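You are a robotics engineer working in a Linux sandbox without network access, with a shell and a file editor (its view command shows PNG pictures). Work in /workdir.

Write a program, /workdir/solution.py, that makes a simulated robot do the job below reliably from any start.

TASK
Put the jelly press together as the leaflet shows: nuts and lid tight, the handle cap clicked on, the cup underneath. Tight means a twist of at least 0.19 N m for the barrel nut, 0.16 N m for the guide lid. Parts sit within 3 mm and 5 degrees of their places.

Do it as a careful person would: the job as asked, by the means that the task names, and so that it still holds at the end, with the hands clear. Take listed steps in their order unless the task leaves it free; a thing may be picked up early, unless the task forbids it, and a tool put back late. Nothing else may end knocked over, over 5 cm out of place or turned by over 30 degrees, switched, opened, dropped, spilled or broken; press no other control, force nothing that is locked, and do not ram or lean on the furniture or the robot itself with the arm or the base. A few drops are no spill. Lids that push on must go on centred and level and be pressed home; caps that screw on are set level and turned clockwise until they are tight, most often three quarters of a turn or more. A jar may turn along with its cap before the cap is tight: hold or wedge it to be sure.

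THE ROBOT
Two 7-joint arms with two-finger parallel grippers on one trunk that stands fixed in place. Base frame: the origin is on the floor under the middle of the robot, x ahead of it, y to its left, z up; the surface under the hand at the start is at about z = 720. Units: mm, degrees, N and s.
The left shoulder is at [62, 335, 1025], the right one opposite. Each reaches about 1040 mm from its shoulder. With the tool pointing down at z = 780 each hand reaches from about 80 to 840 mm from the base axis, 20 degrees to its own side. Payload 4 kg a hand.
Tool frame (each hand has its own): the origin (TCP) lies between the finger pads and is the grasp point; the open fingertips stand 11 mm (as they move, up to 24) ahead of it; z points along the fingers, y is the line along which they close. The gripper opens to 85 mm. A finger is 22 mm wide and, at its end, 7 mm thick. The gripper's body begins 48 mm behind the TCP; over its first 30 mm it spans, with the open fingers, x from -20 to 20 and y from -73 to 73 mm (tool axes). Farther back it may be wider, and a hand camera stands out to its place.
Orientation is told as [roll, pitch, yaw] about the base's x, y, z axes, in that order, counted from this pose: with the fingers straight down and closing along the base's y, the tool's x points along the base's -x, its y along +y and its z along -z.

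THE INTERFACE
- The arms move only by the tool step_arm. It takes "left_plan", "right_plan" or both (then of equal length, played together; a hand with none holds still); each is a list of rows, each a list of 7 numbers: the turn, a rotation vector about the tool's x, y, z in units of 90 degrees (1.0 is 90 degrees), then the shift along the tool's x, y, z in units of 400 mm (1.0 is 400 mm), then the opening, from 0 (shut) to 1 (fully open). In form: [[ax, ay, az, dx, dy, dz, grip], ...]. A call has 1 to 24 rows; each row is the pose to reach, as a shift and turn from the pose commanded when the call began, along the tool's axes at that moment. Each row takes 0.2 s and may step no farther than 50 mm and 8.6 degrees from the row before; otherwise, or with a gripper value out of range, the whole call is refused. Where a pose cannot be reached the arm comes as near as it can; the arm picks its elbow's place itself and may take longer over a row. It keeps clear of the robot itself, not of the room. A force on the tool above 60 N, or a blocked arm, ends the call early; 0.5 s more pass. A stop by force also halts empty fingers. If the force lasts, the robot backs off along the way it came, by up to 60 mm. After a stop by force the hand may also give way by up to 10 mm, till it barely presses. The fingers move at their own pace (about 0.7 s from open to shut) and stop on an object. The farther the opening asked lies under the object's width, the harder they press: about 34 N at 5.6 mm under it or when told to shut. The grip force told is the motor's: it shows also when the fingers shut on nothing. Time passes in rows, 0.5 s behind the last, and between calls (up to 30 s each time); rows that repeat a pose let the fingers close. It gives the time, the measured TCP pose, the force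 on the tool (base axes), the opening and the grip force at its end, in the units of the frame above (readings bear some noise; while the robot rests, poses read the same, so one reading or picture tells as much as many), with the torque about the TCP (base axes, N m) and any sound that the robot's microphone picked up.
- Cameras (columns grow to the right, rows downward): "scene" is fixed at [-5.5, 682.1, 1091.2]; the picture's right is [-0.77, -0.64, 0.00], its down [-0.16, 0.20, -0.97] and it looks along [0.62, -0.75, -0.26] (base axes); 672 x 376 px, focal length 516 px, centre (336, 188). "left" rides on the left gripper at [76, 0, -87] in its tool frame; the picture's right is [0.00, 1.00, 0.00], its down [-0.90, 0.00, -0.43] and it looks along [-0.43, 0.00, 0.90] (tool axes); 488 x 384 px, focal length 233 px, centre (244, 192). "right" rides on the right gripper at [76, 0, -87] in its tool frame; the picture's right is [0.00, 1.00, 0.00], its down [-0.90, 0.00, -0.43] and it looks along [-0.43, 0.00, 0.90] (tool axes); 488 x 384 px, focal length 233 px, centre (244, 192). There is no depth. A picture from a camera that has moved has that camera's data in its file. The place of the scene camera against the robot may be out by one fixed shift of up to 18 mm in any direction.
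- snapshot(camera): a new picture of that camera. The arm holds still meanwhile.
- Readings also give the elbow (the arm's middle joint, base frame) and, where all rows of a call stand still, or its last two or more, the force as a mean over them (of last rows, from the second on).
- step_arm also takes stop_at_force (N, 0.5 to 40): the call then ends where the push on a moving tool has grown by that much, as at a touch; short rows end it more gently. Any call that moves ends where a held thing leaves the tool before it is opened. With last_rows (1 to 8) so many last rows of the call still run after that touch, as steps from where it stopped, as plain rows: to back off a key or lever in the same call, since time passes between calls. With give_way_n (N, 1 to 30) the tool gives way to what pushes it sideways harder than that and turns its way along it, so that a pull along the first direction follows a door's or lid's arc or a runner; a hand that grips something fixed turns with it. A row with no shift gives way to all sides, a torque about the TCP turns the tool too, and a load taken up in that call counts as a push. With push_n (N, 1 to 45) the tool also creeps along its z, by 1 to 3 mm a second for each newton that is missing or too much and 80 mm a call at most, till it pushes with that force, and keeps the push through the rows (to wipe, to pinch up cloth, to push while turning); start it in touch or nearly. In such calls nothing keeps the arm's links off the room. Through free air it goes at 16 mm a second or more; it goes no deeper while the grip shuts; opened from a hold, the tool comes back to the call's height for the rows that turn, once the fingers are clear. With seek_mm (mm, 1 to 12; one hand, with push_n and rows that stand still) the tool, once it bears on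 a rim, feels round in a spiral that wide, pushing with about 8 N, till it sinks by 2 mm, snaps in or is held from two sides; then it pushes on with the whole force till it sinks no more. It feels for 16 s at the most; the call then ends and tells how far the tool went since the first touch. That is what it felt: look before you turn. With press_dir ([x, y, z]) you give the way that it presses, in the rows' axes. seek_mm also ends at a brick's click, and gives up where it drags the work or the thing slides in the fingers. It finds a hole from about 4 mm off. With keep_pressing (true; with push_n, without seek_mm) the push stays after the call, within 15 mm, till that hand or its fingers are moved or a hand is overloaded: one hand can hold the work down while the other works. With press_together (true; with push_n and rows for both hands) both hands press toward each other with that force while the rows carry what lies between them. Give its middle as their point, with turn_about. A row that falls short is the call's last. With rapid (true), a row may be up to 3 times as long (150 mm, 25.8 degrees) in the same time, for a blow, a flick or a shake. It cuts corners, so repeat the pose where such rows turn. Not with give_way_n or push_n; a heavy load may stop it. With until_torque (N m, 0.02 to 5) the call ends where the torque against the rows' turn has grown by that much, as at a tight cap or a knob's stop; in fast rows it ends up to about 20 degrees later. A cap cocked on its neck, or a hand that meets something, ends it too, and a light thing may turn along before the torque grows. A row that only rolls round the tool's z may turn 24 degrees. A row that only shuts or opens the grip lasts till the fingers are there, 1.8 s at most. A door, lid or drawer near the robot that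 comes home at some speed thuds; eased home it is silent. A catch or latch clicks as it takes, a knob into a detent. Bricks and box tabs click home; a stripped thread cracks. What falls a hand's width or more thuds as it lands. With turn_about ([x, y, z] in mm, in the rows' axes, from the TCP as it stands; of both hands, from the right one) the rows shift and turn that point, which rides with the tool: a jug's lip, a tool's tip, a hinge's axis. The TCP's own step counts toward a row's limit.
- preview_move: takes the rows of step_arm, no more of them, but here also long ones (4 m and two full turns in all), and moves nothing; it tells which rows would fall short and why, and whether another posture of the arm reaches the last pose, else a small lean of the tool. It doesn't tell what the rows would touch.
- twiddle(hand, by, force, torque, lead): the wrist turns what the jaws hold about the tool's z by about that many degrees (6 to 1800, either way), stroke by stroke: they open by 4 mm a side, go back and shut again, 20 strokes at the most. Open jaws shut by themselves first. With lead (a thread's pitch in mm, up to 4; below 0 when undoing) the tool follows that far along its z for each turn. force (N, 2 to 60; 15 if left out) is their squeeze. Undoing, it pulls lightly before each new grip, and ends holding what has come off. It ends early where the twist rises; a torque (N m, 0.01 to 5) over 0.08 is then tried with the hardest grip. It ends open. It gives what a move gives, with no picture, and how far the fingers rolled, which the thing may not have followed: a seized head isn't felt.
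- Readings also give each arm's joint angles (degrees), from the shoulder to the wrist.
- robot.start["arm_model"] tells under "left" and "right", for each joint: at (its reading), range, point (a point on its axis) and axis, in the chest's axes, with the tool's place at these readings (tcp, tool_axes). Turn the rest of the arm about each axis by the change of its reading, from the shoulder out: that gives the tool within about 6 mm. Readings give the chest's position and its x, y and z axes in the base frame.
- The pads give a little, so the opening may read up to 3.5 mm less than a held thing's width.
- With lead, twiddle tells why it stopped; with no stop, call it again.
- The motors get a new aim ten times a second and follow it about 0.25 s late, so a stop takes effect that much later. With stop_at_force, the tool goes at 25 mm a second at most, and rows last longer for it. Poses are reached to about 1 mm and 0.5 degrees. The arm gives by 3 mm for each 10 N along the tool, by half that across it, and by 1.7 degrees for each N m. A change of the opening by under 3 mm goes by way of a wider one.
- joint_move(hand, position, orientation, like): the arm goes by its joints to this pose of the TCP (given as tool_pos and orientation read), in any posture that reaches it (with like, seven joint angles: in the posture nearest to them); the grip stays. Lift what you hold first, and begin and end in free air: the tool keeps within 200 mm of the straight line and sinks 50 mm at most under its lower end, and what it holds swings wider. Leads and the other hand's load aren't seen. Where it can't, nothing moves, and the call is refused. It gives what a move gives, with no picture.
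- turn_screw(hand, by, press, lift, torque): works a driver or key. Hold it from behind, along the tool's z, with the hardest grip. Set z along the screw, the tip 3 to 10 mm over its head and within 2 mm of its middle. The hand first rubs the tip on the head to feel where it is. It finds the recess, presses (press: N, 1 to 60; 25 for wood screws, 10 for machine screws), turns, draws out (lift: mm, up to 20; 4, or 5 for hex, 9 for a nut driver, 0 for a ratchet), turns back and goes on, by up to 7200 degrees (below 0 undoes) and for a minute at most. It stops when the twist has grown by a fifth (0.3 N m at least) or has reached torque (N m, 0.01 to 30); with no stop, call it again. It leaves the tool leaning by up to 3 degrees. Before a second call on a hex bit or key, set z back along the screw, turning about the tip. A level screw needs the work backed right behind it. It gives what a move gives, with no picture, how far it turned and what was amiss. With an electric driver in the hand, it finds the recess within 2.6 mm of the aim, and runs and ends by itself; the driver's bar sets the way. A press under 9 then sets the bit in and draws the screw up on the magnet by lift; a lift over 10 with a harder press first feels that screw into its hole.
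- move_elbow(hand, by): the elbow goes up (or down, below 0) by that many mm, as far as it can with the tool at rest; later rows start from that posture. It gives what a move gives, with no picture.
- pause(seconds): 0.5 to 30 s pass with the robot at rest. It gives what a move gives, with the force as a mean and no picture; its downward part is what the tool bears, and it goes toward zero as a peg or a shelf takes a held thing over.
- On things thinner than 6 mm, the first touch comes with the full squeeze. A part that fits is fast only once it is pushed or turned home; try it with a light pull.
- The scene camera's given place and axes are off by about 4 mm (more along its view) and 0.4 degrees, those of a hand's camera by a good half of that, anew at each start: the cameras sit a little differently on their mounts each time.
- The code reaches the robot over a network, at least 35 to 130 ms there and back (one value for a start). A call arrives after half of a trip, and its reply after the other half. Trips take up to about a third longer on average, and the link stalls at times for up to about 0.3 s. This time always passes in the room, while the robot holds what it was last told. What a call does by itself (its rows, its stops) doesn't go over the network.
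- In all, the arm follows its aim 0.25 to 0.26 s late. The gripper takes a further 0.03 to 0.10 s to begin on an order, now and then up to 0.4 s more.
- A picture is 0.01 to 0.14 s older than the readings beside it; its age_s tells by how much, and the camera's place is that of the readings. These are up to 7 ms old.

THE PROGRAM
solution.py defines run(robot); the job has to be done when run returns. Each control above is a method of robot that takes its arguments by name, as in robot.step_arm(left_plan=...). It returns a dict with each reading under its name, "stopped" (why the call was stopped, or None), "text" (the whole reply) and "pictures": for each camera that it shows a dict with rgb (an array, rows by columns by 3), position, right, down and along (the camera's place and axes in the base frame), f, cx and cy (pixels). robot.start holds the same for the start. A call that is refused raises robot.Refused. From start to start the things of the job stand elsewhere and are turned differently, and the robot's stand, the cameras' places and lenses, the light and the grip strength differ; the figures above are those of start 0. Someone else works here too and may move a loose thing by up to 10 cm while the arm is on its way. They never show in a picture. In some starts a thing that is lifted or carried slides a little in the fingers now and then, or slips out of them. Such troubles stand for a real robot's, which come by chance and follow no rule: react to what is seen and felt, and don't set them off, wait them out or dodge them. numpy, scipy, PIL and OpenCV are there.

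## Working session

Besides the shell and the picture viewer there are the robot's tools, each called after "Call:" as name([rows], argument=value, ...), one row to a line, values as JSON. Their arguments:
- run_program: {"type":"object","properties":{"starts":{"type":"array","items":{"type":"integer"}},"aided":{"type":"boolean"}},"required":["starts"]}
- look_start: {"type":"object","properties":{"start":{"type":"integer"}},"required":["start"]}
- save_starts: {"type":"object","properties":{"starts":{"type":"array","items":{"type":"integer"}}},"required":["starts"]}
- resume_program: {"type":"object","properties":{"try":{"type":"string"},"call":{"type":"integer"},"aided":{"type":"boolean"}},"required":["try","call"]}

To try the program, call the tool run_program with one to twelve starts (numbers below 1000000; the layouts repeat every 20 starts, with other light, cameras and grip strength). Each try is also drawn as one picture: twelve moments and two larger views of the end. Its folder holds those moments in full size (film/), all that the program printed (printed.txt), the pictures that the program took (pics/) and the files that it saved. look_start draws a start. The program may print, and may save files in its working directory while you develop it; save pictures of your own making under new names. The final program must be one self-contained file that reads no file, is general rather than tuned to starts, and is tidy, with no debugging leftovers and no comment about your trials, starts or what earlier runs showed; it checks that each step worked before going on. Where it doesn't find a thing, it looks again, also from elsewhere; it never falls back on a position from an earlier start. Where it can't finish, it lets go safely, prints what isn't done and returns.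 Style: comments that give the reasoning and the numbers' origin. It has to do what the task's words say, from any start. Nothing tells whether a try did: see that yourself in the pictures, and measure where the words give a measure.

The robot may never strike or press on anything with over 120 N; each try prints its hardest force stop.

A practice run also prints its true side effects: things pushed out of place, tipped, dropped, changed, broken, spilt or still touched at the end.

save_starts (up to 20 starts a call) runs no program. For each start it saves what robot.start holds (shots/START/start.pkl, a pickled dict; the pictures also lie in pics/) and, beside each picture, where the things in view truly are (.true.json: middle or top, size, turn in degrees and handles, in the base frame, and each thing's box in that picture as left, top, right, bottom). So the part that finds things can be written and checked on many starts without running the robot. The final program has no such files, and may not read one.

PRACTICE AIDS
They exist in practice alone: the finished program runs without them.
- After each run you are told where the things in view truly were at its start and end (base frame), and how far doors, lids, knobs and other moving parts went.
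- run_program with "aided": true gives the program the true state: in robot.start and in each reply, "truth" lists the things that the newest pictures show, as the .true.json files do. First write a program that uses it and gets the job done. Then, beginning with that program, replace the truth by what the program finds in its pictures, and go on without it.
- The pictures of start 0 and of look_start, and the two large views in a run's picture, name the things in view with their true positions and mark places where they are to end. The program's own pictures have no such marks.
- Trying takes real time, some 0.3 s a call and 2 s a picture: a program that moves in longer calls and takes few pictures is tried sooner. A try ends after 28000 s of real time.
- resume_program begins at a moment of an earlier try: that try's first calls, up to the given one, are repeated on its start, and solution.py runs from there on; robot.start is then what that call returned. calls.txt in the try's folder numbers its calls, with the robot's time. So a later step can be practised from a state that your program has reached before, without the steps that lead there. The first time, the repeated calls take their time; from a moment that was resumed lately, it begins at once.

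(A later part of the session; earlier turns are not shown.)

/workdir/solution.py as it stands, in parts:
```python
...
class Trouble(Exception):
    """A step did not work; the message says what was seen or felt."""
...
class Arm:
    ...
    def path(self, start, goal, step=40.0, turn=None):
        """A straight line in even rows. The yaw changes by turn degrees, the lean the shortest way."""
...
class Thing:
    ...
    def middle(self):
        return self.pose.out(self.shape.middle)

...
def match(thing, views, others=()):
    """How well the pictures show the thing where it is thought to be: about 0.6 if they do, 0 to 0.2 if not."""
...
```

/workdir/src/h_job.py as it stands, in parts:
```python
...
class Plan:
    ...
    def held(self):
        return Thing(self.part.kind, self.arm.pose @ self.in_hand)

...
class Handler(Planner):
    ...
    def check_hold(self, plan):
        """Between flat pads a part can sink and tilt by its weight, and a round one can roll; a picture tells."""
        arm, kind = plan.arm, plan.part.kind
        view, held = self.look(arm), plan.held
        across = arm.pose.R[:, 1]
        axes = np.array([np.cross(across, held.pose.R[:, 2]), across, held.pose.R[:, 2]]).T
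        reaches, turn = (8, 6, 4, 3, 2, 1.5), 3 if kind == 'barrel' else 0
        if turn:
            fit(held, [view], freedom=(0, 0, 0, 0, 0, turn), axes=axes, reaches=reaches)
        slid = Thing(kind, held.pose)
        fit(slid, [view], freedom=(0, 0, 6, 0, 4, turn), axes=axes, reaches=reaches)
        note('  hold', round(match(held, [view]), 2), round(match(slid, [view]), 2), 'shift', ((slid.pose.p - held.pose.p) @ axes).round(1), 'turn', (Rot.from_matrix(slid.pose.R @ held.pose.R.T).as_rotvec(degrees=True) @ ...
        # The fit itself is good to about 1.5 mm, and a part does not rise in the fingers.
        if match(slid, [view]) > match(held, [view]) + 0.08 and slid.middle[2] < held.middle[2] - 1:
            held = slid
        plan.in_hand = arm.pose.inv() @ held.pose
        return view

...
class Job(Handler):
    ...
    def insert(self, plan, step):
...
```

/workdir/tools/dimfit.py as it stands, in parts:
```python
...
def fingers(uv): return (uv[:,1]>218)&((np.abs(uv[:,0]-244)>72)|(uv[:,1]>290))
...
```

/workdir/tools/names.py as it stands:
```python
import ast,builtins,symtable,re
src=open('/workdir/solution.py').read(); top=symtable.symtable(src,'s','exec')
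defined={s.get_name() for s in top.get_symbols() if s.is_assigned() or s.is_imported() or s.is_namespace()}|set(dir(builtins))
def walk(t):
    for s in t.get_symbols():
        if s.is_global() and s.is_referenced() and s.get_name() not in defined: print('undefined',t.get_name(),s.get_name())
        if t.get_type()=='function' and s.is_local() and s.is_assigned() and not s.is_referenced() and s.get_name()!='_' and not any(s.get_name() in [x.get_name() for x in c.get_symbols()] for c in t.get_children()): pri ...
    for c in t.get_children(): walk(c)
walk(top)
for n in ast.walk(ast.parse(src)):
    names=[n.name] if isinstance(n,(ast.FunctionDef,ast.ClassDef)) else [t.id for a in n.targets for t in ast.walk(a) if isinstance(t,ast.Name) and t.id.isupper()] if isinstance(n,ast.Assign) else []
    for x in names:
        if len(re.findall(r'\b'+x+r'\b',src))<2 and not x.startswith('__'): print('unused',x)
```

```bash
cd /workdir; export OMP_NUM_THREADS=1; python3 - <<'E'
import sys
sys.path.insert(0,'tools'); from sub import sub
sub('h_job.py',("""        # The fit itself is good to about 1.5 mm, and a part does not rise in the fingers.
        if match(slid, [view]) > match(held, [view]) + 0.08 and slid.middle[2] < held.middle[2] - 1:
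""","""        as_taken, as_slid = match(held, [view]), match(slid, [view])
        if max(as_taken, as_slid) < 0.15:       # half of what counts as seen: it would miss its place and fall
            raise Trouble(f'the {kind} does not show in the fingers as it was taken')
        # The fit itself is good to about 1.5 mm, so a smaller shift, or one upward, is not believed.
        if as_slid > as_taken + 0.08 and slid.middle[2] < held.middle[2] - 1:
"""))
E
python3 build.py final; python3 tools/names.py; wc -l solution.py; awk 'length>120' solution.py | wc -l; grep -n -E "note\(|#D|truth|open\(|pickle|import " solution.py
```

```text
1883 lines
unused local previews count
unused local finger_pieces depth
unused local finger_pieces side
unused local right_way_round knurl
unused local right_way_round collar
unused local upright_holds skew_cost
unused local find_first overhead
unused local spare_ways spot
unused local plan_room count
unused local insert stood
unused local adjust grasps
unused local adjust held
unused run
1883 solution.py
0
10:import itertools
11:import math
12:from dataclasses import dataclass
14:import cv2
15:import numpy as np
16:from scipy.ndimage import gaussian_filter
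17:from scipy.spatial.transform import Rotation as Rot
```

```bash
cd /workdir; cat src/c_shapes.py src/d_vision.py
```

```text
# ---------------------------------------------------------------- the shapes of the things and of the hand

class Shape:
    """Solids in a thing's own frame: ('rod', x, y, r, z0, z1) along z, ('bore', ...) cut out, and
    ('box', x0, x1, y0, y1, z0, z1). Those under plain take up room but have no edges worth fitting.
    A dark thing shows nothing but its silhouette."""

    def __init__(self, *solids, plain=(), dark=False):
        self.drawn, self.solids, self.dark = solids, solids + tuple(plain), dark
        points = np.vstack([self.edges(s, None)[0] for s in self.solids])
        self.low, self.high = points.min(0), points.max(0)
        self.middle = (self.low + self.high) / 2
        self.radius = float(np.linalg.norm(points - self.middle, axis=1).max())
        self.points = points
        inside = np.random.default_rng(0).uniform(self.low, self.high, (3000, 3))
        self.core = inside[self.distance(inside, filled=True) < -1.5][:150]

    def distance(self, points, filled=False):
        """Signed distance from the surface, below 0 inside."""
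        x, y, z = np.moveaxis(points, -1, 0)
        nearest = np.full(x.shape, np.inf)
        for kind, *s in self.solids:
            gaps = [np.maximum(s[-2] - z, z - s[-1])]
            if kind == 'box':
                gaps += [np.maximum(s[0] - x, x - s[1]), np.maximum(s[2] - y, y - s[3])]
            else:
                gaps += [np.hypot(x - s[0], y - s[1]) - s[2]]
            if kind != 'bore':
                outside = np.sqrt(sum(np.maximum(g, 0) ** 2 for g in gaps))
                nearest = np.minimum(nearest, outside + np.minimum(np.maximum.reduce(gaps), 0))
            elif not filled:
                nearest = np.maximum(nearest, -np.maximum(gaps[0] - 1, gaps[1]))
        return nearest

    @staticmethod
    def edges(solid, eye):
        """Points about 3.5 mm apart on a solid's edges and on its outline from the eye, with their directions."""
        kind, *s = solid
        points, directions = [], []

        def line(a, b):
            a, b = np.array(a, float), np.array(b, float)
            count = min(30, max(2, round(norm(b - a) / 3.5)))
            points.append(a + np.outer((np.arange(count) + 0.5) / count, b - a))
            directions.append(np.tile((b - a) / norm(b - a), (count, 1)))

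        if kind == 'box':
            for a, b in itertools.combinations(itertools.product(s[0:2], s[2:4], s[4:6]), 2):
                if sum(p != q for p, q in zip(a, b)) == 1:
                    line(a, b)
        else:
            x, y, r, z0, z1 = s
            a = np.linspace(0, 2 * np.pi, max(12, 4 * round(r / 1.8)), endpoint=False)
            for z in (z0, z1):
                points.append(np.c_[x + r * np.cos(a), y + r * np.sin(a), np.full(len(a), z)])
                directions.append(np.c_[-np.sin(a), np.cos(a), 0 * a])
            if kind == 'rod':
                sides = np.arange(4) * np.pi / 2
                if eye is not None:
                    half = math.acos(r / max(r, math.hypot(eye[0] - x, eye[1] - y)))
                    sides = math.atan2(eye[1] - y, eye[0] - x) + np.array([-half, half])
                for b in sides:
                    foot = (x + r * math.cos(b), y + r * math.sin(b))
                    line((*foot, z0), (*foot, z1))
        return np.vstack(points), np.vstack(directions)

    def hides(self, points, eye):
        """Which of the points have this shape between them and the eye."""
        rays = eye - points
        rays /= np.linalg.norm(rays, axis=1)[:, None]
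        to_middle = self.middle - points
        along = (to_middle * rays).sum(1)
        near = (np.linalg.norm(to_middle - along[:, None] * rays, axis=1) < self.radius) & (along > -self.radius)
        steps = np.r_[np.arange(0, 8, 0.7), np.arange(8, 2 * self.radius + 8, 2.0)]
        steps = np.maximum(along[near] - self.radius, 0)[:, None] + steps
        hidden = np.zeros(len(points), bool)
        hidden[near] = (self.distance(points[near, None] + steps[..., None] * rays[near, None]) < -0.3).any(1)
        return hidden

    def outline(self, eye):
        """The edge points that can be seen from the eye, and their directions."""
        points, directions = (np.vstack(part) for part in zip(*(self.edges(s, eye) for s in self.drawn)))
        seen = ~self.hides(points, eye)
        if self.dark:
            # On the silhouette, the way on behind the point is free too. Corners blur, so they are left out.
            rays = points - eye
            seen &= ~self.hides(points, points + rays)
            seen &= np.abs((rays * directions).sum(1)) < 0.8 * np.linalg.norm(rays, axis=1)
        return points[seen], directions[seen]


# Sizes in mm, from close pictures: an edge stands where it shows, at the foot of its bevel. The stand's origin
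# is on the table under its hole, with x along the studs and -y to its front; a part's is under its axis.
STUD_X, BASE_TOP, PLATE_TOP, LID_TOP = 65.0, 14.0, 97.0, 146.0
SHAPES = {
    'stand': Shape(('box', -85, 85, -64.8, 85, 4.3, 11.7), ('box', -82, 82, -33.9, 78.1, 87.3, 96.4),
                   ('bore', 0, 0, 25.7, 87.3, 96.4),
                   plain=[('box', -30, 30, 58, 78, 12, 87),
                          ('rod', -STUD_X, 0, 3, 96.4, 119), ('rod', STUD_X, 0, 3, 96.4, 119)]),
    'barrel': Shape(('rod', 0, 0, 24.4, 0, 59.3), ('bore', 0, 0, 22.4, 2.5, 59.3), ('bore', 0, 0, 19.5, 0, 2.5),
                    ('box', 23.5, 77, -8.4, 8.4, 26, 29.7), ('bore', STUD_X, 0, 3.4, 26, 29.7),
                    ('box', -77, -23.5, -8.4, 8.4, 26, 29.7), ('bore', -STUD_X, 0, 3.4, 26, 29.7)),
    'nut': Shape(('rod', 0, 0, 12.15, 5.4, 15.3), ('rod', 0, 0, 6.3, 0.2, 5.4), ('bore', 0, 0, 3.1, 0.2, 15.3)),
    'basket': Shape(('rod', 0, 0, 21.05, 1.3, 67.3), ('bore', 0, 0, 19.7, 3, 67.3)),
    'plunger': Shape(('rod', 0, 0, 18.25, 1.8, 15.4), ('rod', 0, 0, 4.8, 15.4, 105), ('rod', 0, 0, 3.3, 105, 128)),
    'lid': Shape(('rod', 0, 0, 28.85, 0.5, 24), ('rod', 0, 0, 10.8, 24, 31.5), ('bore', 0, 0, 5.2, 20, 31.5),
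                 ('bore', 0, 0, 25.5, 0.5, 20)),
    'bar': Shape(('box', -44.9, 44.9, -9, 9, 0.2, 13.5), ('bore', 0, 0, 3.5, 0.2, 13.5)),
    'cap': Shape(('rod', 0, 0, 9.6, 0.6, 13), plain=[('rod', 0, 0, 5, 13, 15.5)], dark=True),
    'cup': Shape(('rod', 0, 0, 28.4, 1.2, 41.5), ('bore', 0, 0, 25.3, 3, 41.5),
                 ('box', -6.3, 6.3, -81.1, -27.8, 27.6, 38.6)),
}

# The turn after which a thing looks the same; the others are round.
REPEATS = {'stand': 360, 'cup': 360, 'barrel': 180, 'bar': 180}

# How a part can come to rest after a fall: its lean from upright, and its turn about its own axis. An ear, the handle
# or the rod's tip then touches the table; the lid or a nut may also rest on its boss and rim, the bar stand on end.
FALLEN = {'barrel': ((90, 0), (90, 12), (90, -12), (180, 0)), 'cup': ((90, 74), (90, -74), (180, 0)),
          'plunger': ((90, 0), (97.5, 0)), 'lid': ((90, 0), (158, 0), (180, 0)), 'bar': ((90, 0), (90, 90)),
          'nut': ((41.5, 0), (90, 0), (180, 0)), 'basket': ((90, 0), (180, 0)), 'cap': ((90, 0), (180, 0))}


def resting(kind, R, x, y, level=TABLE_Z):
    """The pose with these axes in which the thing rests on the level with its middle over x and y."""
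    shape = SHAPES[kind]
    under = 0 if R[2, 2] > 0.999 else (shape.points @ R[2]).min()
    return Pose((x, y, level - under) - R @ shape.middle * [1, 1, 0], R)


class Thing:
    def __init__(self, kind, pose=None, shape=None):
        self.kind, self.pose, self.shape = kind, pose, shape or SHAPES[kind]

    @property
    def middle(self):
        return self.pose.out(self.shape.middle)

    @property
    def lowest(self):
        return self.pose.out(self.shape.points)[:, 2].min()

    @property
    def fallen(self):
        return self.pose.R[2, 2] < 0.999

    def gap(self, points):
        return self.shape.distance(self.pose.into(points), filled=True)

    def hides(self, points, eye):
        return self.shape.hides(self.pose.into(points), self.pose.into(eye))

    def overlaps(self, other):
        """Whether much of its bulk would lie inside the other thing. A hollow part may well cover a small one."""
        return (other.gap(self.pose.out(self.shape.core)) < 0).mean() > 0.15


def tips_ahead(opening):
    """The fingertips swing on 57 mm links: 11 mm ahead of the TCP when open, 25 when shut."""
    return 11.0 + math.sqrt(57.15 ** 2 - (37.7 - (FULL_OPEN - opening) / 2) ** 2) - 43.0


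def finger_pieces(opening):
    """The corners of the pads, the links and the palm as convex pieces in the tool frame."""
    half, tip = opening / 2, tips_ahead(min(opening, FULL_OPEN))
    pad = [(half, tip), (half + 7, tip), (half + 12.5, tip - 5), (half + 13, tip - 28), (half, tip - 38)]
    outer = [(half + 2, tip - 30), (half + 18, tip - 28), (half + 32, tip - 38),
             (63 + half / 4, -70), (60, -90), (30, -80)]
    inner = [(half + 1, tip - 37), (half + 14, tip - 37), (24, -62), (7, -62)]
    palm = [(0, -48), (17, -48), (42, -72), (42, -90), (0, -90)]
    return [np.array([(x, side * y, z) for y, z in outline for x in (-depth, depth)])
            for outline, depth in ((pad, 11), (outer, 14), (inner, 20), (palm, 20)) for side in (-1, 1)]


# Behind the fingers, as one hand's camera sees the other hand: wrist, cable box, camera, its stalk, sensor bar.
HAND_BACK = Shape(('rod', 0, 0, 38, -150, -90), ('rod', 0, 0, 40, -260, -150), ('rod', 0, 0, 55, -365, -260),
                  ('box', -55, -30, -19, 19, -118, -76), ('box', 64, 101, -15, 15, -113, -76),
                  ('box', 38, 70, -5, 5, -124, -99), ('box', 37, 83, -47, 47, -160, -131))


def hand_points(opening):
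    """Points over the hand's surface, in the tool frame."""
    points = [HAND_BACK.points[::2]]
    for corners in finger_pieces(opening):
        ring = corners.reshape(-1, 2, 3)
        rim = np.vstack([np.linspace(a, b, 1 + math.ceil(norm(b[0] - a[0]) / 9), endpoint=False)
                         for a, b in zip(ring, np.roll(ring, 1, axis=0))])
        points += list(np.linspace(rim[:, 0], rim[:, 1], 4))      # so close that no ear of the barrel passes between
    return np.vstack(points)


# ---------------------------------------------------------------- seeing

def sample(image, uv, how=cv2.INTER_LINEAR):
    uv = np.nan_to_num(uv).clip(-1e4, 1e4).astype(np.float32)
    if uv.ndim == 2:
        return sample(image, uv[:, None], how)[:, 0]
    return cv2.remap(image, uv[..., 0], uv[..., 1], how, borderMode=cv2.BORDER_CONSTANT)


def fill_hull(image, uv, value):
    cv2.fillConvexPoly(image, cv2.convexHull(uv.round().astype(np.int32)), value)


def edge_field(lab, blur=0.7):
    """Each pixel's edge as a vector at twice its angle, nearing length 1 for a clear edge whatever its
    contrast or sign. Grain is about 1 unit of Lab a pixel, so edges count from 2 on."""
    smooth = cv2.GaussianBlur(lab, (0, 0), blur)
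    gx, gy = (cv2.Scharr(smooth, cv2.CV_32F, *d, scale=1 / 32) for d in ((1, 0), (0, 1)))
    xx, yy, xy = (gx * gx).sum(2), (gy * gy).sum(2), (gx * gy).sum(2)
    return np.dstack([xx - yy, 2 * xy]) / (xx + yy + 2.0 ** 2)[..., None]


def doubled(normals):
    x, y = normals.T
    return np.c_[x * x - y * y, 2 * x * y]


class View:
    """One picture of a hand's camera."""

    def __init__(self, picture, arm):
        self.arm, self.tool, self.rgb = arm, arm.pose, np.ascontiguousarray(picture['rgb'], np.uint8)
        axes = np.array([picture['right'], picture['down'], picture['along']], float).T
        # The camera's place is taken from the tool's reading, since the moves are measured by that too.
        self.given = Pose(self.tool.out(arm.camera_at), Rot.from_matrix(axes).as_matrix())
        self.f, self.centre = picture['f'], np.array([picture['cx'], picture['cy']]) - 0.5
        self.lab = cv2.cvtColor(self.rgb.astype(np.float32) / 255, cv2.COLOR_RGB2Lab) * np.float32([1, 0.7, 0.7])
        self.field = edge_field(self.lab)
        # What the hand covers, with 5 pixels to spare for the camera's error on its mount.
        covered = np.zeros(self.rgb.shape[:2], np.uint8)
        for corners in finger_pieces(arm.width):
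            fill_hull(covered, self.project(self.tool.out(corners)), 1)
        covered[[0, -1]] = covered[:, [0, -1]] = 1
        self.free = np.float32(1 - cv2.dilate(covered, np.ones((9, 9), np.uint8)))

    def camera(self):
        mount = self.arm.mount
        return self.given @ Pose(mount[:3], Rot.from_rotvec(mount[3:], degrees=True).as_matrix())

    def project(self, points, camera=None):
        q = (camera or self.camera()).into(points)
        return self.centre + self.f * q[..., :2] / np.maximum(q[..., 2:], 1.0)

    def rays(self, uv):
        rays = np.c_[(uv - self.centre) / self.f, np.ones(len(uv))] @ self.camera().R.T
        return rays / np.linalg.norm(rays, axis=1)[:, None]

    def outline(self, thing, others=()):
        """The thing's edge points in sight: in its own frame, in the picture, and their normals there."""
        camera = self.camera()
        if sample(self.free, self.project(thing.pose.out(thing.shape.points[::7]), camera)).max() < 1:
            return np.zeros((0, 3)), np.zeros((0, 2)), np.zeros((0, 2))
        own, directions = thing.shape.outline(thing.pose.into(camera.p))
        points = thing.pose.out(own)
        uv = self.project(points, camera)
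        along = self.project(thing.pose.out(own + 0.1 * directions), camera) - uv
        length = np.linalg.norm(along, axis=1)
        seen = (sample(self.free, uv) > 0.99) & (length > 0.01)
        for other in others:
            if other is not thing and seen.any():
                seen[seen] = ~other.hides(points[seen], camera.p)
        return own[seen], uv[seen], along[seen, ::-1] * [-1, 1] / length[seen, None]

    def colours(self, thing, others=()):
        """What the picture shows where the thing should be in sight."""
        camera, points = self.camera(), thing.pose.out(thing.shape.core)
        uv = self.project(points, camera)
        seen = sample(self.free, uv) > 0.99
        for other in others:
            if other is not thing and seen.any():
                seen[seen] = ~other.hides(points[seen], camera.p)
        return sample(self.lab, uv)[seen]

    def find_edges(self, uv, normals, reach):
        """Looks along each normal for the strongest edge nearby; gives how far off it is and how strong."""
        steps = np.arange(-reach - 1, reach + 1.01, 0.25)
        lines = uv[:, None] + normals[:, None] * steps[:, None]
        sideways = normals[:, None, ::-1] * [-1, 1]
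        profile = sum(sample(self.lab, lines + k * sideways, cv2.INTER_CUBIC) for k in (-1, 0, 1)) / 3
        slope = np.linalg.norm(profile[:, 4:] - profile[:, :-4], axis=2)
        before, here, after, steps = slope[:, :-2], slope[:, 1:-1], slope[:, 2:], steps[3:-3]
        peaks = np.where((here >= after) & (here > before), here, 0)
        at = np.arange(len(uv)), np.argmax(peaks * np.exp(-0.5 * (steps / (0.6 * reach)) ** 2), axis=1)
        bend = np.minimum(before[at] - 2 * here[at] + after[at], -1e-6)
        return steps[at[1]] + 0.25 * np.clip(0.5 * (before[at] - after[at]) / bend, -1, 1), peaks[at]


def match(thing, views, others=()):
    """How well the pictures show the thing where it is thought to be: about 0.6 if they do, 0 to 0.2 if not."""
    total = count = 0
    for view in views:
        _, uv, normals = view.outline(thing, others)
        if len(uv):
            total += float((sample(view.field, uv) * doubled(normals)).sum())
            count += len(uv)
    return total / (count + 10)


def underside_mark(kind, view, uv):
    """Above 0 if an end that shows at these pixels (rings from its middle outward) looks like the part's underside."""
    if kind == 'basket':        # the holes in its floor give edges of 0.5; the far half of its mouth is smooth (0.17)
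        return np.linalg.norm(sample(view.field, uv), axis=2).mean() - 0.33
    light = sample(view.lab, uv)[..., 0]
    # The cap's hole has under 0.35 of the light of the face round it, the middle of its dome over 0.6.
    return np.clip(0.5 - np.percentile(light[:2], 20) / max(1, np.median(light[3:])), -0.25, 0.25)


def right_way_round(part, views, others):
    """The basket, the nuts and the cap have much the same outline from either end. Above 0 if what the views show
    of the ends fits the pose, below 0 if the part is the other way round."""
    if part.kind == 'nut':      # its brass collar has a yellow of 16 or more, the rest of it 3 or less
        knurl, collar = (Thing('nut', part.pose, Shape(solid)) for solid in part.shape.drawn[:2])
        yellow = np.concatenate([view.colours(collar, [knurl, *others])[:, 2] for view in views])
        return float(np.clip((yellow - 8) / 30, -0.25, 0.25).sum() / (len(yellow) + 50))
    basket, votes = part.kind == 'basket', [0.0]
    ring = np.array([about('z', yaw)[0] for yaw in range(0, 360, 15)])
    for view, (z, outward) in itertools.product(views, ((part.shape.low[2], -1), (part.shape.high[2], 1))):
        camera = view.camera().p
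        eye = part.pose.into(camera) - z * UP
        radii, arc = (np.linspace(9.5, 15.5, 5), ring[ring @ eye < 0]) if basket else (np.linspace(1.4, 7, 5), ring)
        spots = part.pose.out(np.multiply.outer(radii, arc) + z * UP)
        uv = view.project(spots)
        facing = outward * eye[2] > 0.5 * norm(eye) and sample(view.free, uv).min() > 0.99
        if facing and all(other.hides(spots[-1], camera).mean() < 0.3 for other in others):
            mark = underside_mark(part.kind, view, uv)
            # A plain dark face is no proof of the cap's top, as its side looks the same.
            votes.append(-outward * mark if basket or outward < 0 or mark > 0 else 0.0)
    note('    votes', np.round(votes[1:], 2), part.pose.R[:, 2].round(1))  #D
    return float(np.mean(votes))


class Palette:
    """For each kind of part, how much more a colour speaks for it than for anything else in the first pictures."""
    BIN, COUNT = np.array([5.0, 1.5, 1.5]), (21, 64, 64)

    def __init__(self, views, things):
        everything = self.spread([view.lab[view.free > 0][::5] for view in views])
        self.share, self.usual = {}, {}
        for kind in {thing.kind for thing in things}:
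            own = self.spread([view.colours(thing, things) for view in views for thing in things if thing.kind == kind])
            self.share[kind] = own / (own + everything + 1e-6)
            self.usual[kind] = (own * self.share[kind]).sum()       # low for steel, which mirrors its surroundings

    def bins(self, lab):
        return tuple(np.moveaxis(np.clip(lab / self.BIN + [0, 32, 32], 0, np.array(self.COUNT) - 1).astype(int), -1, 0))

    def spread(self, samples):
        counts = np.zeros(self.COUNT)
        np.add.at(counts, self.bins(np.vstack(samples)), 1)
        return gaussian_filter(counts / max(1, counts.sum()), 1, mode='nearest')

    def likeness(self, thing, views, others=()):
        """Near 1 if the pictures have the thing's colours where it is thought to be, near 0 if not."""
        if thing.kind not in self.share:
            return 1.0
        shares = self.share[thing.kind][self.bins(np.vstack([view.colours(thing, others) for view in views]))]
        return min(1.0, shares.sum() / (len(shares) + 10) / self.usual[thing.kind])

    def near(self, kind, view):
        """How well each pixel, or one beside it, goes with the kind."""
        if kind not in self.share:
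            return view.free
        shares = np.float32(self.share[kind][self.bins(view.lab)])
        return cv2.dilate(cv2.blur(shares, (3, 3)), np.ones((7, 7), np.uint8))


ON_TABLE = (30, 30, 0, 0, 0, 30)         # how far a fit may shift (mm) and turn (degrees) a thing that stands
MOUNT_ERROR = (1.5, 1.5, 3.0, 0.2, 0.2, 0.2)    # the task's figures for the hands' cameras


def fit(thing, views, others=(), freedom=ON_TABLE, axes=np.eye(3), reaches=(4, 3, 2, 1.5, 1.5), calibrate=()):
    """Moves the thing along and about the axes until its edges lie on the pictures' edges (robust least
    squares). The cameras of the arms in calibrate are moved on their mounts along with it."""
    start = thing.pose
    pivot = start.out(thing.shape.middle * [0, 0, 1])
    spread = np.concatenate([freedom, *[MOUNT_ERROR for _ in calibrate]]).astype(float)
    free = np.flatnonzero(spread)
    x = np.concatenate([np.zeros(6), *[arm.mount for arm in calibrate]])

    def place(x):
        turn = Rot.from_rotvec(axes @ x[3:6], degrees=True).as_matrix()
        thing.pose = Pose(pivot + turn @ (start.p - pivot) + axes @ x[:3], turn @ start.R)
        for k, arm in enumerate(calibrate, 1):
            arm.mount = x[6 * k:6 * k + 6].copy()

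    def errors(x, found):
        place(x)
        return np.concatenate([((view.project(thing.pose.out(own)) - uv) * normals).sum(1)
                               for view, own, uv, normals in found])

    for reach in reaches:
        found, trust = [], []
        for view in views:
            own, uv, normals = view.outline(thing, others)
            if len(own):
                off, strength = view.find_edges(uv, normals, reach)
                found.append((view, own, uv + normals * off[:, None], normals))
                trust.append(np.clip((strength - 1.5) / 7, 0, 1))
        if not found:
            return
        trust, error = np.concatenate(trust), errors(x, found)
        slopes = np.array([(errors(x + 0.01 * np.eye(len(x))[k], found) - error) / 0.01 for k in free]).T
        prior, step = 1 / spread[free] ** 2, np.zeros(len(free))
        for _ in range(5):
            weighted = slopes.T * trust / (1 + ((error + slopes @ step) / (0.25 * reach)) ** 2)
            step = -np.linalg.solve(weighted @ slopes + np.diag(prior), weighted @ error + prior * x[free])
        x[free] += step
        place(x)


def any_way_up(kind, spot, level, views, weights, count):
    """The likeliest poses of a part that leans on something within 24 mm of a spot, with its lowest point on the
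    level. Its outline is tried in turns about 20 degrees apart, against edges that are blurred to match."""
    shifts = np.array(list(itertools.product(range(-24, 25, 4), range(-24, 25, 4), (0, 4))))
    fields = [cv2.GaussianBlur(view.field * weight[..., None], (0, 0), 1.5) for view, weight in zip(views, weights)]
    moves = [view.project(spot + shifts) - view.project(spot) for view in views]

    def best(turns):
        found = []
        for R in turns:
            thing, total, points = Thing(kind, resting(kind, R, *spot[:2], level)), np.zeros(len(shifts)), 10
            for view, field, move in zip(views, fields, moves):
                _, uv, normals = view.outline(thing)
                if len(uv):
                    total += np.tensordot(sample(field, uv + move[:, None]), doubled(normals), 2)
                    points += len(uv)
            found.append((total.max() / points, Thing(kind, thing.pose.shifted(shifts[np.argmax(total)]))))
        return [thing for _, thing in sorted(found, key=lambda pair: -pair[0])[:count]]

    guesses = best(Rot.random(300, 0).as_matrix())
    if kind in REPEATS:     # with its axis about right, it is turned round that, and end over end
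        rolls = [about('x', roll) for roll in range(0, 180, 8)] if kind == 'bar' else \
            [about('x', over) @ about('z', yaw) for over in (0, 180) for yaw in range(0, REPEATS[kind], 15)]
        guesses = best(guess.pose.R @ roll for guess in guesses for roll in rolls)
    return guesses


class Overhead:
    """Pictures laid onto level planes over a piece of the table. Edges that truly lie at a plane's height
    fall on each other there from all views, so a rim of known size and height stands out."""
    CELL = 2.0

    def __init__(self, views, table, centre, half, behind=(), weights=None):
        self.views, self.table, self.behind, self.fields = views, table, behind, {}
        self.weights = weights or [view.free for view in views]
        across = np.arange(-half, half + 1, self.CELL)
        self.xy = np.dstack(np.meshgrid(centre[0] + across, centre[1] + across))
        self.ruled_out = np.zeros(self.xy.shape[:2], bool)      # where no candidates are wanted

    def layers(self, height):
        """Each view laid onto the plane, with where it sees the plane."""
        points = np.dstack([self.xy, np.full(self.xy.shape[:2], self.table + height)])
        for view, weight in zip(self.views, self.weights):
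            free = view.free.copy()
            for thing in self.behind:
                for solid in thing.shape.solids:
                    fill_hull(free, view.project(thing.pose.out(Shape.edges(solid, None)[0])), 0)
            uv = view.project(points)
            yield sample(view.lab, uv), cv2.erode(sample(free, uv), np.ones((3, 3), np.uint8)), sample(weight, uv)

    def field(self, height):
        if height not in self.fields:
            total = count = 0
            for lab, seen, weight in self.layers(height):
                total, count = total + edge_field(lab, 0.5) * (seen * weight)[..., None], count + seen
            self.fields[height] = total / (count + 0.7)[..., None]
        return self.fields[height]

    def candidates(self, kind, count, lean=0, spin=0):
        """The likeliest places of a thing that rests so, by the level edges that it shows from above."""
        shape, R = SHAPES[kind], about('x', lean) @ about('z', spin)
        rest = resting(kind, R, 0, 0, 0)
        own, directions = shape.outline(rest.into(1e4 * UP))
        points, directions = rest.out(own), directions @ R.T
        level = (np.abs(directions[:, 2]) < 0.7) & (points[:, 2] > 4)
        points, directions = points[level], directions[level]
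        heights = 3 * np.round(points[:, 2] / 3)
        size = math.ceil(np.linalg.norm(points[:, :2], axis=1).max() / self.CELL) + 1
        yaws = np.arange(0, 360 if lean % 180 else REPEATS.get(kind, 1), 4 if kind == 'stand' else 6)
        best, best_yaw = np.full(self.xy.shape[:2], -np.inf), np.zeros(self.xy.shape[:2])
        for yaw in yaws:
            score, turn = 0, about('z', yaw)[:2, :2].T
            for height in np.unique(heights):
                u, v = (points[heights == height, :2] @ turn / self.CELL + size).round().astype(int).T
                for channel, weights in enumerate(-doubled(directions[heights == height, :2] @ turn).T):
                    kernel = np.zeros((2 * size + 1,) * 2, np.float32)
                    np.add.at(kernel, (v, u), weights)
                    edges = self.field(height)[..., channel]
                    score = score + cv2.filter2D(edges, -1, kernel, borderType=cv2.BORDER_CONSTANT)
            best_yaw[score > best] = yaw
            best = np.maximum(best, score)
        best[self.ruled_out], found = -np.inf, []
        for _ in range(count):
            at = np.unravel_index(np.argmax(best), best.shape)
            if best[at] == -np.inf:
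                break
            found.append(Thing(kind, resting(kind, about('z', best_yaw[at]) @ R, *self.xy[at], self.table)))
            if lean == 90:      # from above, the bulk of a lying part looks much the same either way round
                bulk = Pose(found[-1].pose.out(UP * (shape.drawn[0][-2] + shape.drawn[0][-1]) / 2))
                found.append(Thing(kind, bulk @ upright(0, 0, 0, 180) @ bulk.inv() @ found[-1].pose))
            best[np.linalg.norm(self.xy - self.xy[at], axis=2) < 14] = -np.inf
        return found
```

```bash
cd /workdir; cat src/e_room.py src/f_parts.py
```

```text
# ---------------------------------------------------------------- the room round the work

def feature_points(views):
    """Points on printed and patterned surfaces, from features that two views agree on."""
    sift, described, points = cv2.SIFT_create(contrastThreshold=0.02), [], [np.zeros((0, 3))]
    for view in views:
        keys, words = sift.detectAndCompute(cv2.cvtColor(view.rgb, cv2.COLOR_RGB2GRAY), view.free.astype(np.uint8))
        if len(keys) > 1:
            described.append((view.camera().p, view.rays(np.array([key.pt for key in keys]) - 0.25), words))
    for (a, rays_a, words_a), (b, rays_b, words_b) in itertools.combinations(described, 2):
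        pairs = [(m.queryIdx, m.trainIdx) for m, rival in cv2.BFMatcher().knnMatch(words_a, words_b, k=2)
                 if m.distance < 0.8 * rival.distance]
        if pairs:
            u, v = (rays[list(at)] for rays, at in zip((rays_a, rays_b), zip(*pairs)))
            cos = np.minimum((u * v).sum(1), 0.9999)
            s = (u - cos[:, None] * v) @ (b - a) / (1 - cos ** 2)
            t = s * cos - v @ (b - a)
            p, q = a + s[:, None] * u, b + t[:, None] * v
            crossing = (np.linalg.norm(p - q, axis=1) < 2.5) & (cos < math.cos(math.radians(12)))
            points.append((p + q)[crossing & (s > 80) & (t > 80) & (s < 800)] / 2)
    return np.vstack(points)


def find_leaflet(views):
    """The leaning plane that most features above the table lie on, as a frame on its foot line (x along
    the foot, y away behind it), with its slope and the features on it; None if there is none."""
    points = feature_points(views)
    points = points[(points[:, 2] > TABLE_Z + 15) & (points[:, 2] < TABLE_Z + 320)]
    on, dice = np.zeros(len(points), bool), np.random.default_rng(0)
    for _ in range(1500 if len(points) > 20 else 0):
        a, b, c = points[dice.choice(len(points), 3, replace=False)]
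        normal = np.cross(b - a, c - a)
        if 0.1 * norm(normal) < abs(normal[2]) < 0.8 * norm(normal):
            on = max(on, np.abs((points - a) @ normal) < 2.5 * norm(normal), key=np.sum)
    if on.sum() < 20:
        return None
    points = points[on]
    normal = np.linalg.svd(points - points.mean(0), full_matrices=False)[2][2]
    normal *= np.sign(normal[2])
    slope = norm(normal[:2]) / normal[2]
    foot = upright(*points.mean(0), math.degrees(math.atan2(normal[0], -normal[1])))
    return foot.shifted((TABLE_Z - foot.p[2]) * (UP + foot.R[:, 1] / slope)), slope, points


class Heights:
    """How high things reach (base z) over each 2 mm cell of the room ahead; 0 where the table is bare."""
    CELL, CORNER, COUNT = 2.0, np.array([0.0, -600.0]), 601

    def __init__(self, room=None, things=()):
        self.grid = np.zeros((self.COUNT, self.COUNT), np.float32) if room is None else room.grid.copy()
        self.grown = {}
        for thing in things:
            for solid in thing.shape.solids:
                points, patch = thing.pose.out(Shape.edges(solid, None)[0]), np.zeros_like(self.grid)
                fill_hull(patch, self.cells(points), points[:, 2].max())
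                np.maximum(self.grid, patch, out=self.grid)

    def cells(self, points):
        return (points[..., :2] - self.CORNER) / self.CELL

    def off_bare_table(self, points):
        """How far each point is from the nearest stretch of bare table that is 30 mm wide or more."""
        bare = cv2.morphologyEx(np.uint8(self.grid == 0), cv2.MORPH_OPEN, np.ones((15, 15), np.uint8))
        gaps, cells = self.CELL * cv2.distanceTransform(1 - bare, cv2.DIST_L2, 5), self.cells(points)
        return np.where(((cells < 0) | (cells > self.COUNT - 1)).any(-1), np.inf, sample(gaps, cells))

    def lift_needed(self, poses, body, margin):
        """How far each pose must rise for the body's points to pass everything by the margin."""
        if margin not in self.grown:
            size = 2 * round(margin / self.CELL) + 1
            self.grown[margin] = cv2.dilate(self.grid, cv2.getStructuringElement(cv2.MORPH_ELLIPSE, (size, size)))
        points = np.array([pose.out(body) for pose in poses])
        return (sample(self.grown[margin], self.cells(points), cv2.INTER_NEAREST) + margin - points[..., 2]).max(1)

    def clearance(self, poses, body):
        """How near the body comes to anything, in steps of 2 mm up to 14."""
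        return sum(2.0 * (self.lift_needed(poses, body, margin) <= 0) for margin in range(2, 16, 2))


def map_room(views, known):
    """What stands round the work: the leaflet as a ramp, and the rest by where no view shows bare table.
    Gives two maps: of the leaflet alone, and with the rest, whose height of 80 is a guess."""
    sure, likely = Heights(), Heights()
    half = Heights.CELL * (Heights.COUNT - 1) / 2
    overhead = Overhead(views, TABLE_Z, Heights.CORNER + half, half)
    leaflet = find_leaflet(views)
    if leaflet:
        foot, slope, features = leaflet
        x, y, _ = np.moveaxis(foot.into(np.dstack([overhead.xy, overhead.xy[..., :1]])), -1, 0)
        along = foot.into(features)[:, 0]
        # The sheet's blank border bears no features, so it is taken as 80 wider each way; it is 265 high.
        behind = (y > 0) & (x > along.min() - 80) & (x < along.max() + 80)
        sure.grid[behind] = TABLE_Z + np.minimum(slope * y[behind], 275)
    taken = cv2.dilate(Heights(things=known).grid, np.ones((13, 13), np.uint8)) > 0
    near = (np.linalg.norm(overhead.xy - known[0].pose.p[:2], axis=2) < 200) & ~taken
    bare = np.zeros(taken.shape, bool)
    for lab, seen, _ in overhead.layers(0):
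        if (seen[near] > 0.99).sum() > 2000:
            lab = cv2.blur(lab, (3, 3))
            table = np.median(lab[near & (seen > 0.99)], axis=0)
            light = lab[..., 0] / table[0]        # a shadow takes up to half of the light and leaves the hue
            off_hue = np.linalg.norm(lab[..., 1:] - light[..., None] * table[1:], axis=2)
            bare |= (seen > 0.99) & (light > 0.5) & (off_hue < 3)
    other = cv2.morphologyEx(np.uint8(~bare & ~taken), cv2.MORPH_OPEN, np.ones((9, 9), np.uint8))
    _, patches, sizes, _ = cv2.connectedComponentsWithStats(other)
    other[sizes[patches, cv2.CC_STAT_AREA] < 700] = 0       # patches under 53 mm square are blind spots behind parts
    likely.grid = np.maximum(sure.grid, np.float32(other) * (TABLE_Z + 80))
    return sure, likely


# ---------------------------------------------------------------- how the parts are held, and where they go

@dataclass
class Grip:
    width: float            # what the gripper reads on it
    tips: float             # height of the fingertips on the part
    hold: float             # height of the middle of the pads' contact
    yaws: tuple = tuple(range(0, 360, 15))      # of the tool against the part
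    spots: tuple = ((0, 0),)                    # where on the part it may be held, the best first

    def tool(self, spot, yaw, pitch):
        """The tool's pose in the part's frame; a leaning fingertip's lower corner keeps 2.5 mm off the table."""
        lean, ahead = math.radians(pitch), tips_ahead(self.width)
        z = max(self.tips, 2.5 + 11 * abs(math.sin(lean))) + ahead * math.cos(lean)
        tool = tool_pose((*spot, z), yaw, pitch)
        return tool.shifted((self.hold - z) / math.cos(lean) * tool.R[:, 2] * [1, 1, 0])


GRIPS = {
    # Above the ears, and across them so that the camera sees one.
    'barrel': Grip(50.1, 36.5, 48, yaws=tuple(half + off for half in (0, 180) for off in range(-45, 46, 15))),
    'nut': Grip(24.1, 2.8, 10),
    # Only 9.5 mm of it stand out of the barrel, so it is held by its top and slides the last 7 mm.
    'basket': Grip(42.6, 51.5, 59),
    'plunger': Grip(10.0, 75, 90),
    # By the top of the rim: any deeper, and the palm would meet the plunger's rod.
    'lid': Grip(57.4, 12.2, 18),
    'bar': Grip(17.8, 2.5, 7, yaws=(0, 180), spots=((0, 0), (22, 0), (-22, 0))),
    'cap': Grip(19.9, 2.6, 7),
    'cup': Grip(14.2, 27.5, 33, yaws=(90, 270), spots=((0, -71),)),
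}
PITCHES = (0, 10, -10, 20, -20, 30, -30)


@dataclass(eq=False)
class Hold:
    tool: Pose              # in the part's frame
    width: float
    cost: float = 0.0       # of using it rather than the plainest

    @property
    def opening(self):
        return self.width + 13.0


def upright_holds(kind, for_its_place=True):
    grip = GRIPS[kind]
    yaws, pitches, spots = grip.yaws, PITCHES, grip.spots
    if not for_its_place and kind == 'bar':
        spots += ((35, 0), (-35, 0))                    # its end may be all that stands clear
    if for_its_place and kind == 'cup':
        yaws, pitches = (90,), (-14, -8, -22, -30)      # camera outward and wrist leaning out, to pass the lid
    if for_its_place and kind == 'lid':
        pitches = PITCHES[:5]                           # leaning farther, the links would meet the rod
    skew_cost = 1 / 60 if kind == 'barrel' else 0
    return [Hold(grip.tool(spot, yaw, pitch), grip.width,
                 abs(pitch - pitches[0]) / 8 + math.dist(spot, spots[0]) / 7 + skew_cost * abs(wrap(2 * yaw)))
            for spot, yaw, pitch in itertools.product(spots, yaws, pitches)]


def next_ups(part):
    """The directions in a fallen part that may come up next, a quarter turn nearer to upright. The bar is longer
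    than the fingers open, so from its side it goes by way of standing on end; either face of it may be the top."""
    x, y, z = np.eye(3)
    up = part.pose.R[2]
    if part.kind == 'bar':
        return [x, -x] if abs(up[1]) > max(abs(up[2]), 0.1) else [way for way in (z, -z) if up @ way > -0.5]
    if up[2] > -0.5:
        return [z]
    if up[2] > -0.98:
        return [unit(up * [1, 1, 0])]
    return {'barrel': [y, -y], 'cup': [x, -x]}.get(part.kind) or [about('z', yaw) @ x for yaw in range(0, 360, 45)]


def fallen_holds(part, body, across, angle=0):
    """Holds on that piece of the part, closing along across, by which it can be turned by the angle about that
    line, and the part's axes after that. The hand leans by about half of the turn one way to take the part
    and by the rest the other way to set it down, and stays off the table both times."""
    up = part.pose.R[2]
    before = resting(part.kind, part.pose.R, 0, 0, 0)
    after = resting(part.kind, part.pose.R @ Rot.from_rotvec(angle * across, degrees=True).as_matrix(), 0, 0, 0)
    if part.kind == 'bar':      # the pads have to lie flat on two of its sides
        across = max(np.vstack([np.eye(3)[1:], -np.eye(3)[1:]]), key=lambda side: side @ across)
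    width = float(np.ptp(body.points @ across))
    axis = 0 if part.kind == 'bar' else 2
    spine = body.middle + np.outer(np.arange(body.low[axis], body.high[axis]) - body.middle[axis], np.eye(3)[axis])
    shut, opened, tip = hand_points(width), hand_points(width + 13), tips_ahead(width)
    centres = spine[np.abs((spine - body.middle) @ across) < 0.6]
    centres = centres[::math.ceil(len(centres) / 15)]
    holds, leans = [], angle / 2 + np.array([0, -8, 8, -16, 16] if angle else [0, -15, 15, -30, 30, -45, 45])
    for lean, side in itertools.product(leans, (1, -1)):
        ahead = Rot.from_rotvec(-lean * across, degrees=True).apply(unit((up @ across) * across - up))
        R = np.array([np.cross(side * across, ahead), side * across, ahead]).T
        found = []
        for point, beyond, beside in itertools.product(centres, (0, 2, 4, 7, 11), (0, 5, -5)):
            tool = Pose(point + R @ (beside, 0, beyond - tip), R)
            x, _, z = tool.into(spine).T
            pinched = spine[(np.abs(x) < 11) & (z <= tip) & (z > tip - 30)]
            # The more of its length between the pads, and the nearer its middle, the better.
            if len(pinched) > min(9, len(spine) / 3):
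                off_middle = norm(pinched.mean(0) - part.shape.core.mean(0))
                found.append((20 / len(pinched) + (off_middle + abs(beside) - beyond) / 20, tool))
        taken = []
        for cost, tool in sorted(found, key=lambda pair: pair[0]):
            # It may be let fall the last 2 mm; the open fingers must pass it both from above and away again.
            if all(norm(tool.p - p) > 14 for p in taken) and (before @ tool).out(shut)[:, 2].min() > 1.5 \
                    and (after @ tool).out(shut)[:, 2].min() > -2:
                rises = np.array([rise * pose.R[2] for pose in (before, after) for rise in range(0, 60, 6)])
                if part.shape.distance(tool.out(opened) + rises[:, None], filled=True).min() > 3:
                    camera_under = R[:, 0] @ up < -0.35
                    holds.append(Hold(tool, width, cost + abs(lean - angle / 2) / 10 + 2 * camera_under))
                    taken.append(tool.p)
    return holds, after.R


def table_holds(part, turned=True):
    """The holds by which a part can be set down on the table, each list with the part's axes there."""
    if part.pose.R[2, 2] > 0.9:
        return [(upright_holds(part.kind, False), np.eye(3))]
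    bodies = [Shape(solid) for solid in part.shape.drawn[:2 if part.kind == 'plunger' else 1]]      # head or rod
    up = part.pose.R[2]
    turns = [(unit(np.cross(way, up) + 1e-9), math.degrees(math.acos(min(1, way @ up)))) for way in next_ups(part)]
    if turned:
        return [fallen_holds(part, body, *turn) for body in bodies for turn in turns]
    # To get a part away from a wall as it lies, the fingers may also close aslant round it, or on a small one's ends.
    lines, lying = [across for across, _ in turns[:math.ceil(len(turns) / 2)]], abs(up[2]) < 0.2 and part.kind != 'bar'
    lines += [about('z', roll) @ lines[0] for roll in (-30, 30) if lying]
    ends = [fallen_holds(part, part.shape, UP)] if lying and part.kind in ('nut', 'cap') else []
    return [fallen_holds(part, body, across) for across in lines for body in bodies] + ends


@dataclass
class Step:
    """Heights are those of the part's underside above the table, as felt by lowering it."""
    kind: str
    seat: float             # where it ends
    entry: float            # where it first meets what guides it
    x: float = 0.0
    thread: float = 0.0     # the pitch
    rests: float = None     # where it rests on the start of its thread or on its catch

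    def ways(self, stand):
        """The ways in, each as poses of the part from above the entry to where it is lowered."""
        if self.kind == 'cup':
            # From the front or a side, between the rails' top (21.5) and the barrel's underside (72 less its own
            # 41.5), to 4 mm before the stop at the back.
            return [[stand @ upright(x, y, self.entry + 4), stand @ upright(0, -4, self.entry + 4)]
                    for x, y in ((0, -82), (122, -4), (-122, -4))]
        return [[stand @ upright(self.x, 0, self.entry + 3, yaw)] for yaw in range(0, 360, REPEATS.get(self.kind, 20))]

    def place(self, stand, height=None):
        return stand @ upright(self.x, 0, height or self.seat)


# In the leaflet's order.
STEPS = [Step('barrel', 72, 98),
         Step('nut', 102, 119, -STUD_X, thread=1, rests=107.7),
         Step('nut', 102, 119, STUD_X, thread=1, rests=107.7),
         Step('basket', 74.5, 132),
         Step('plunger', 77.5, 141.5),
         Step('lid', 122, 206.5, thread=3, rests=127.8),
         Step('bar', 183, 206.5),
         Step('cap', 197.5, 206.5, rests=199),
         Step('cup', 14, 21.5)]
```

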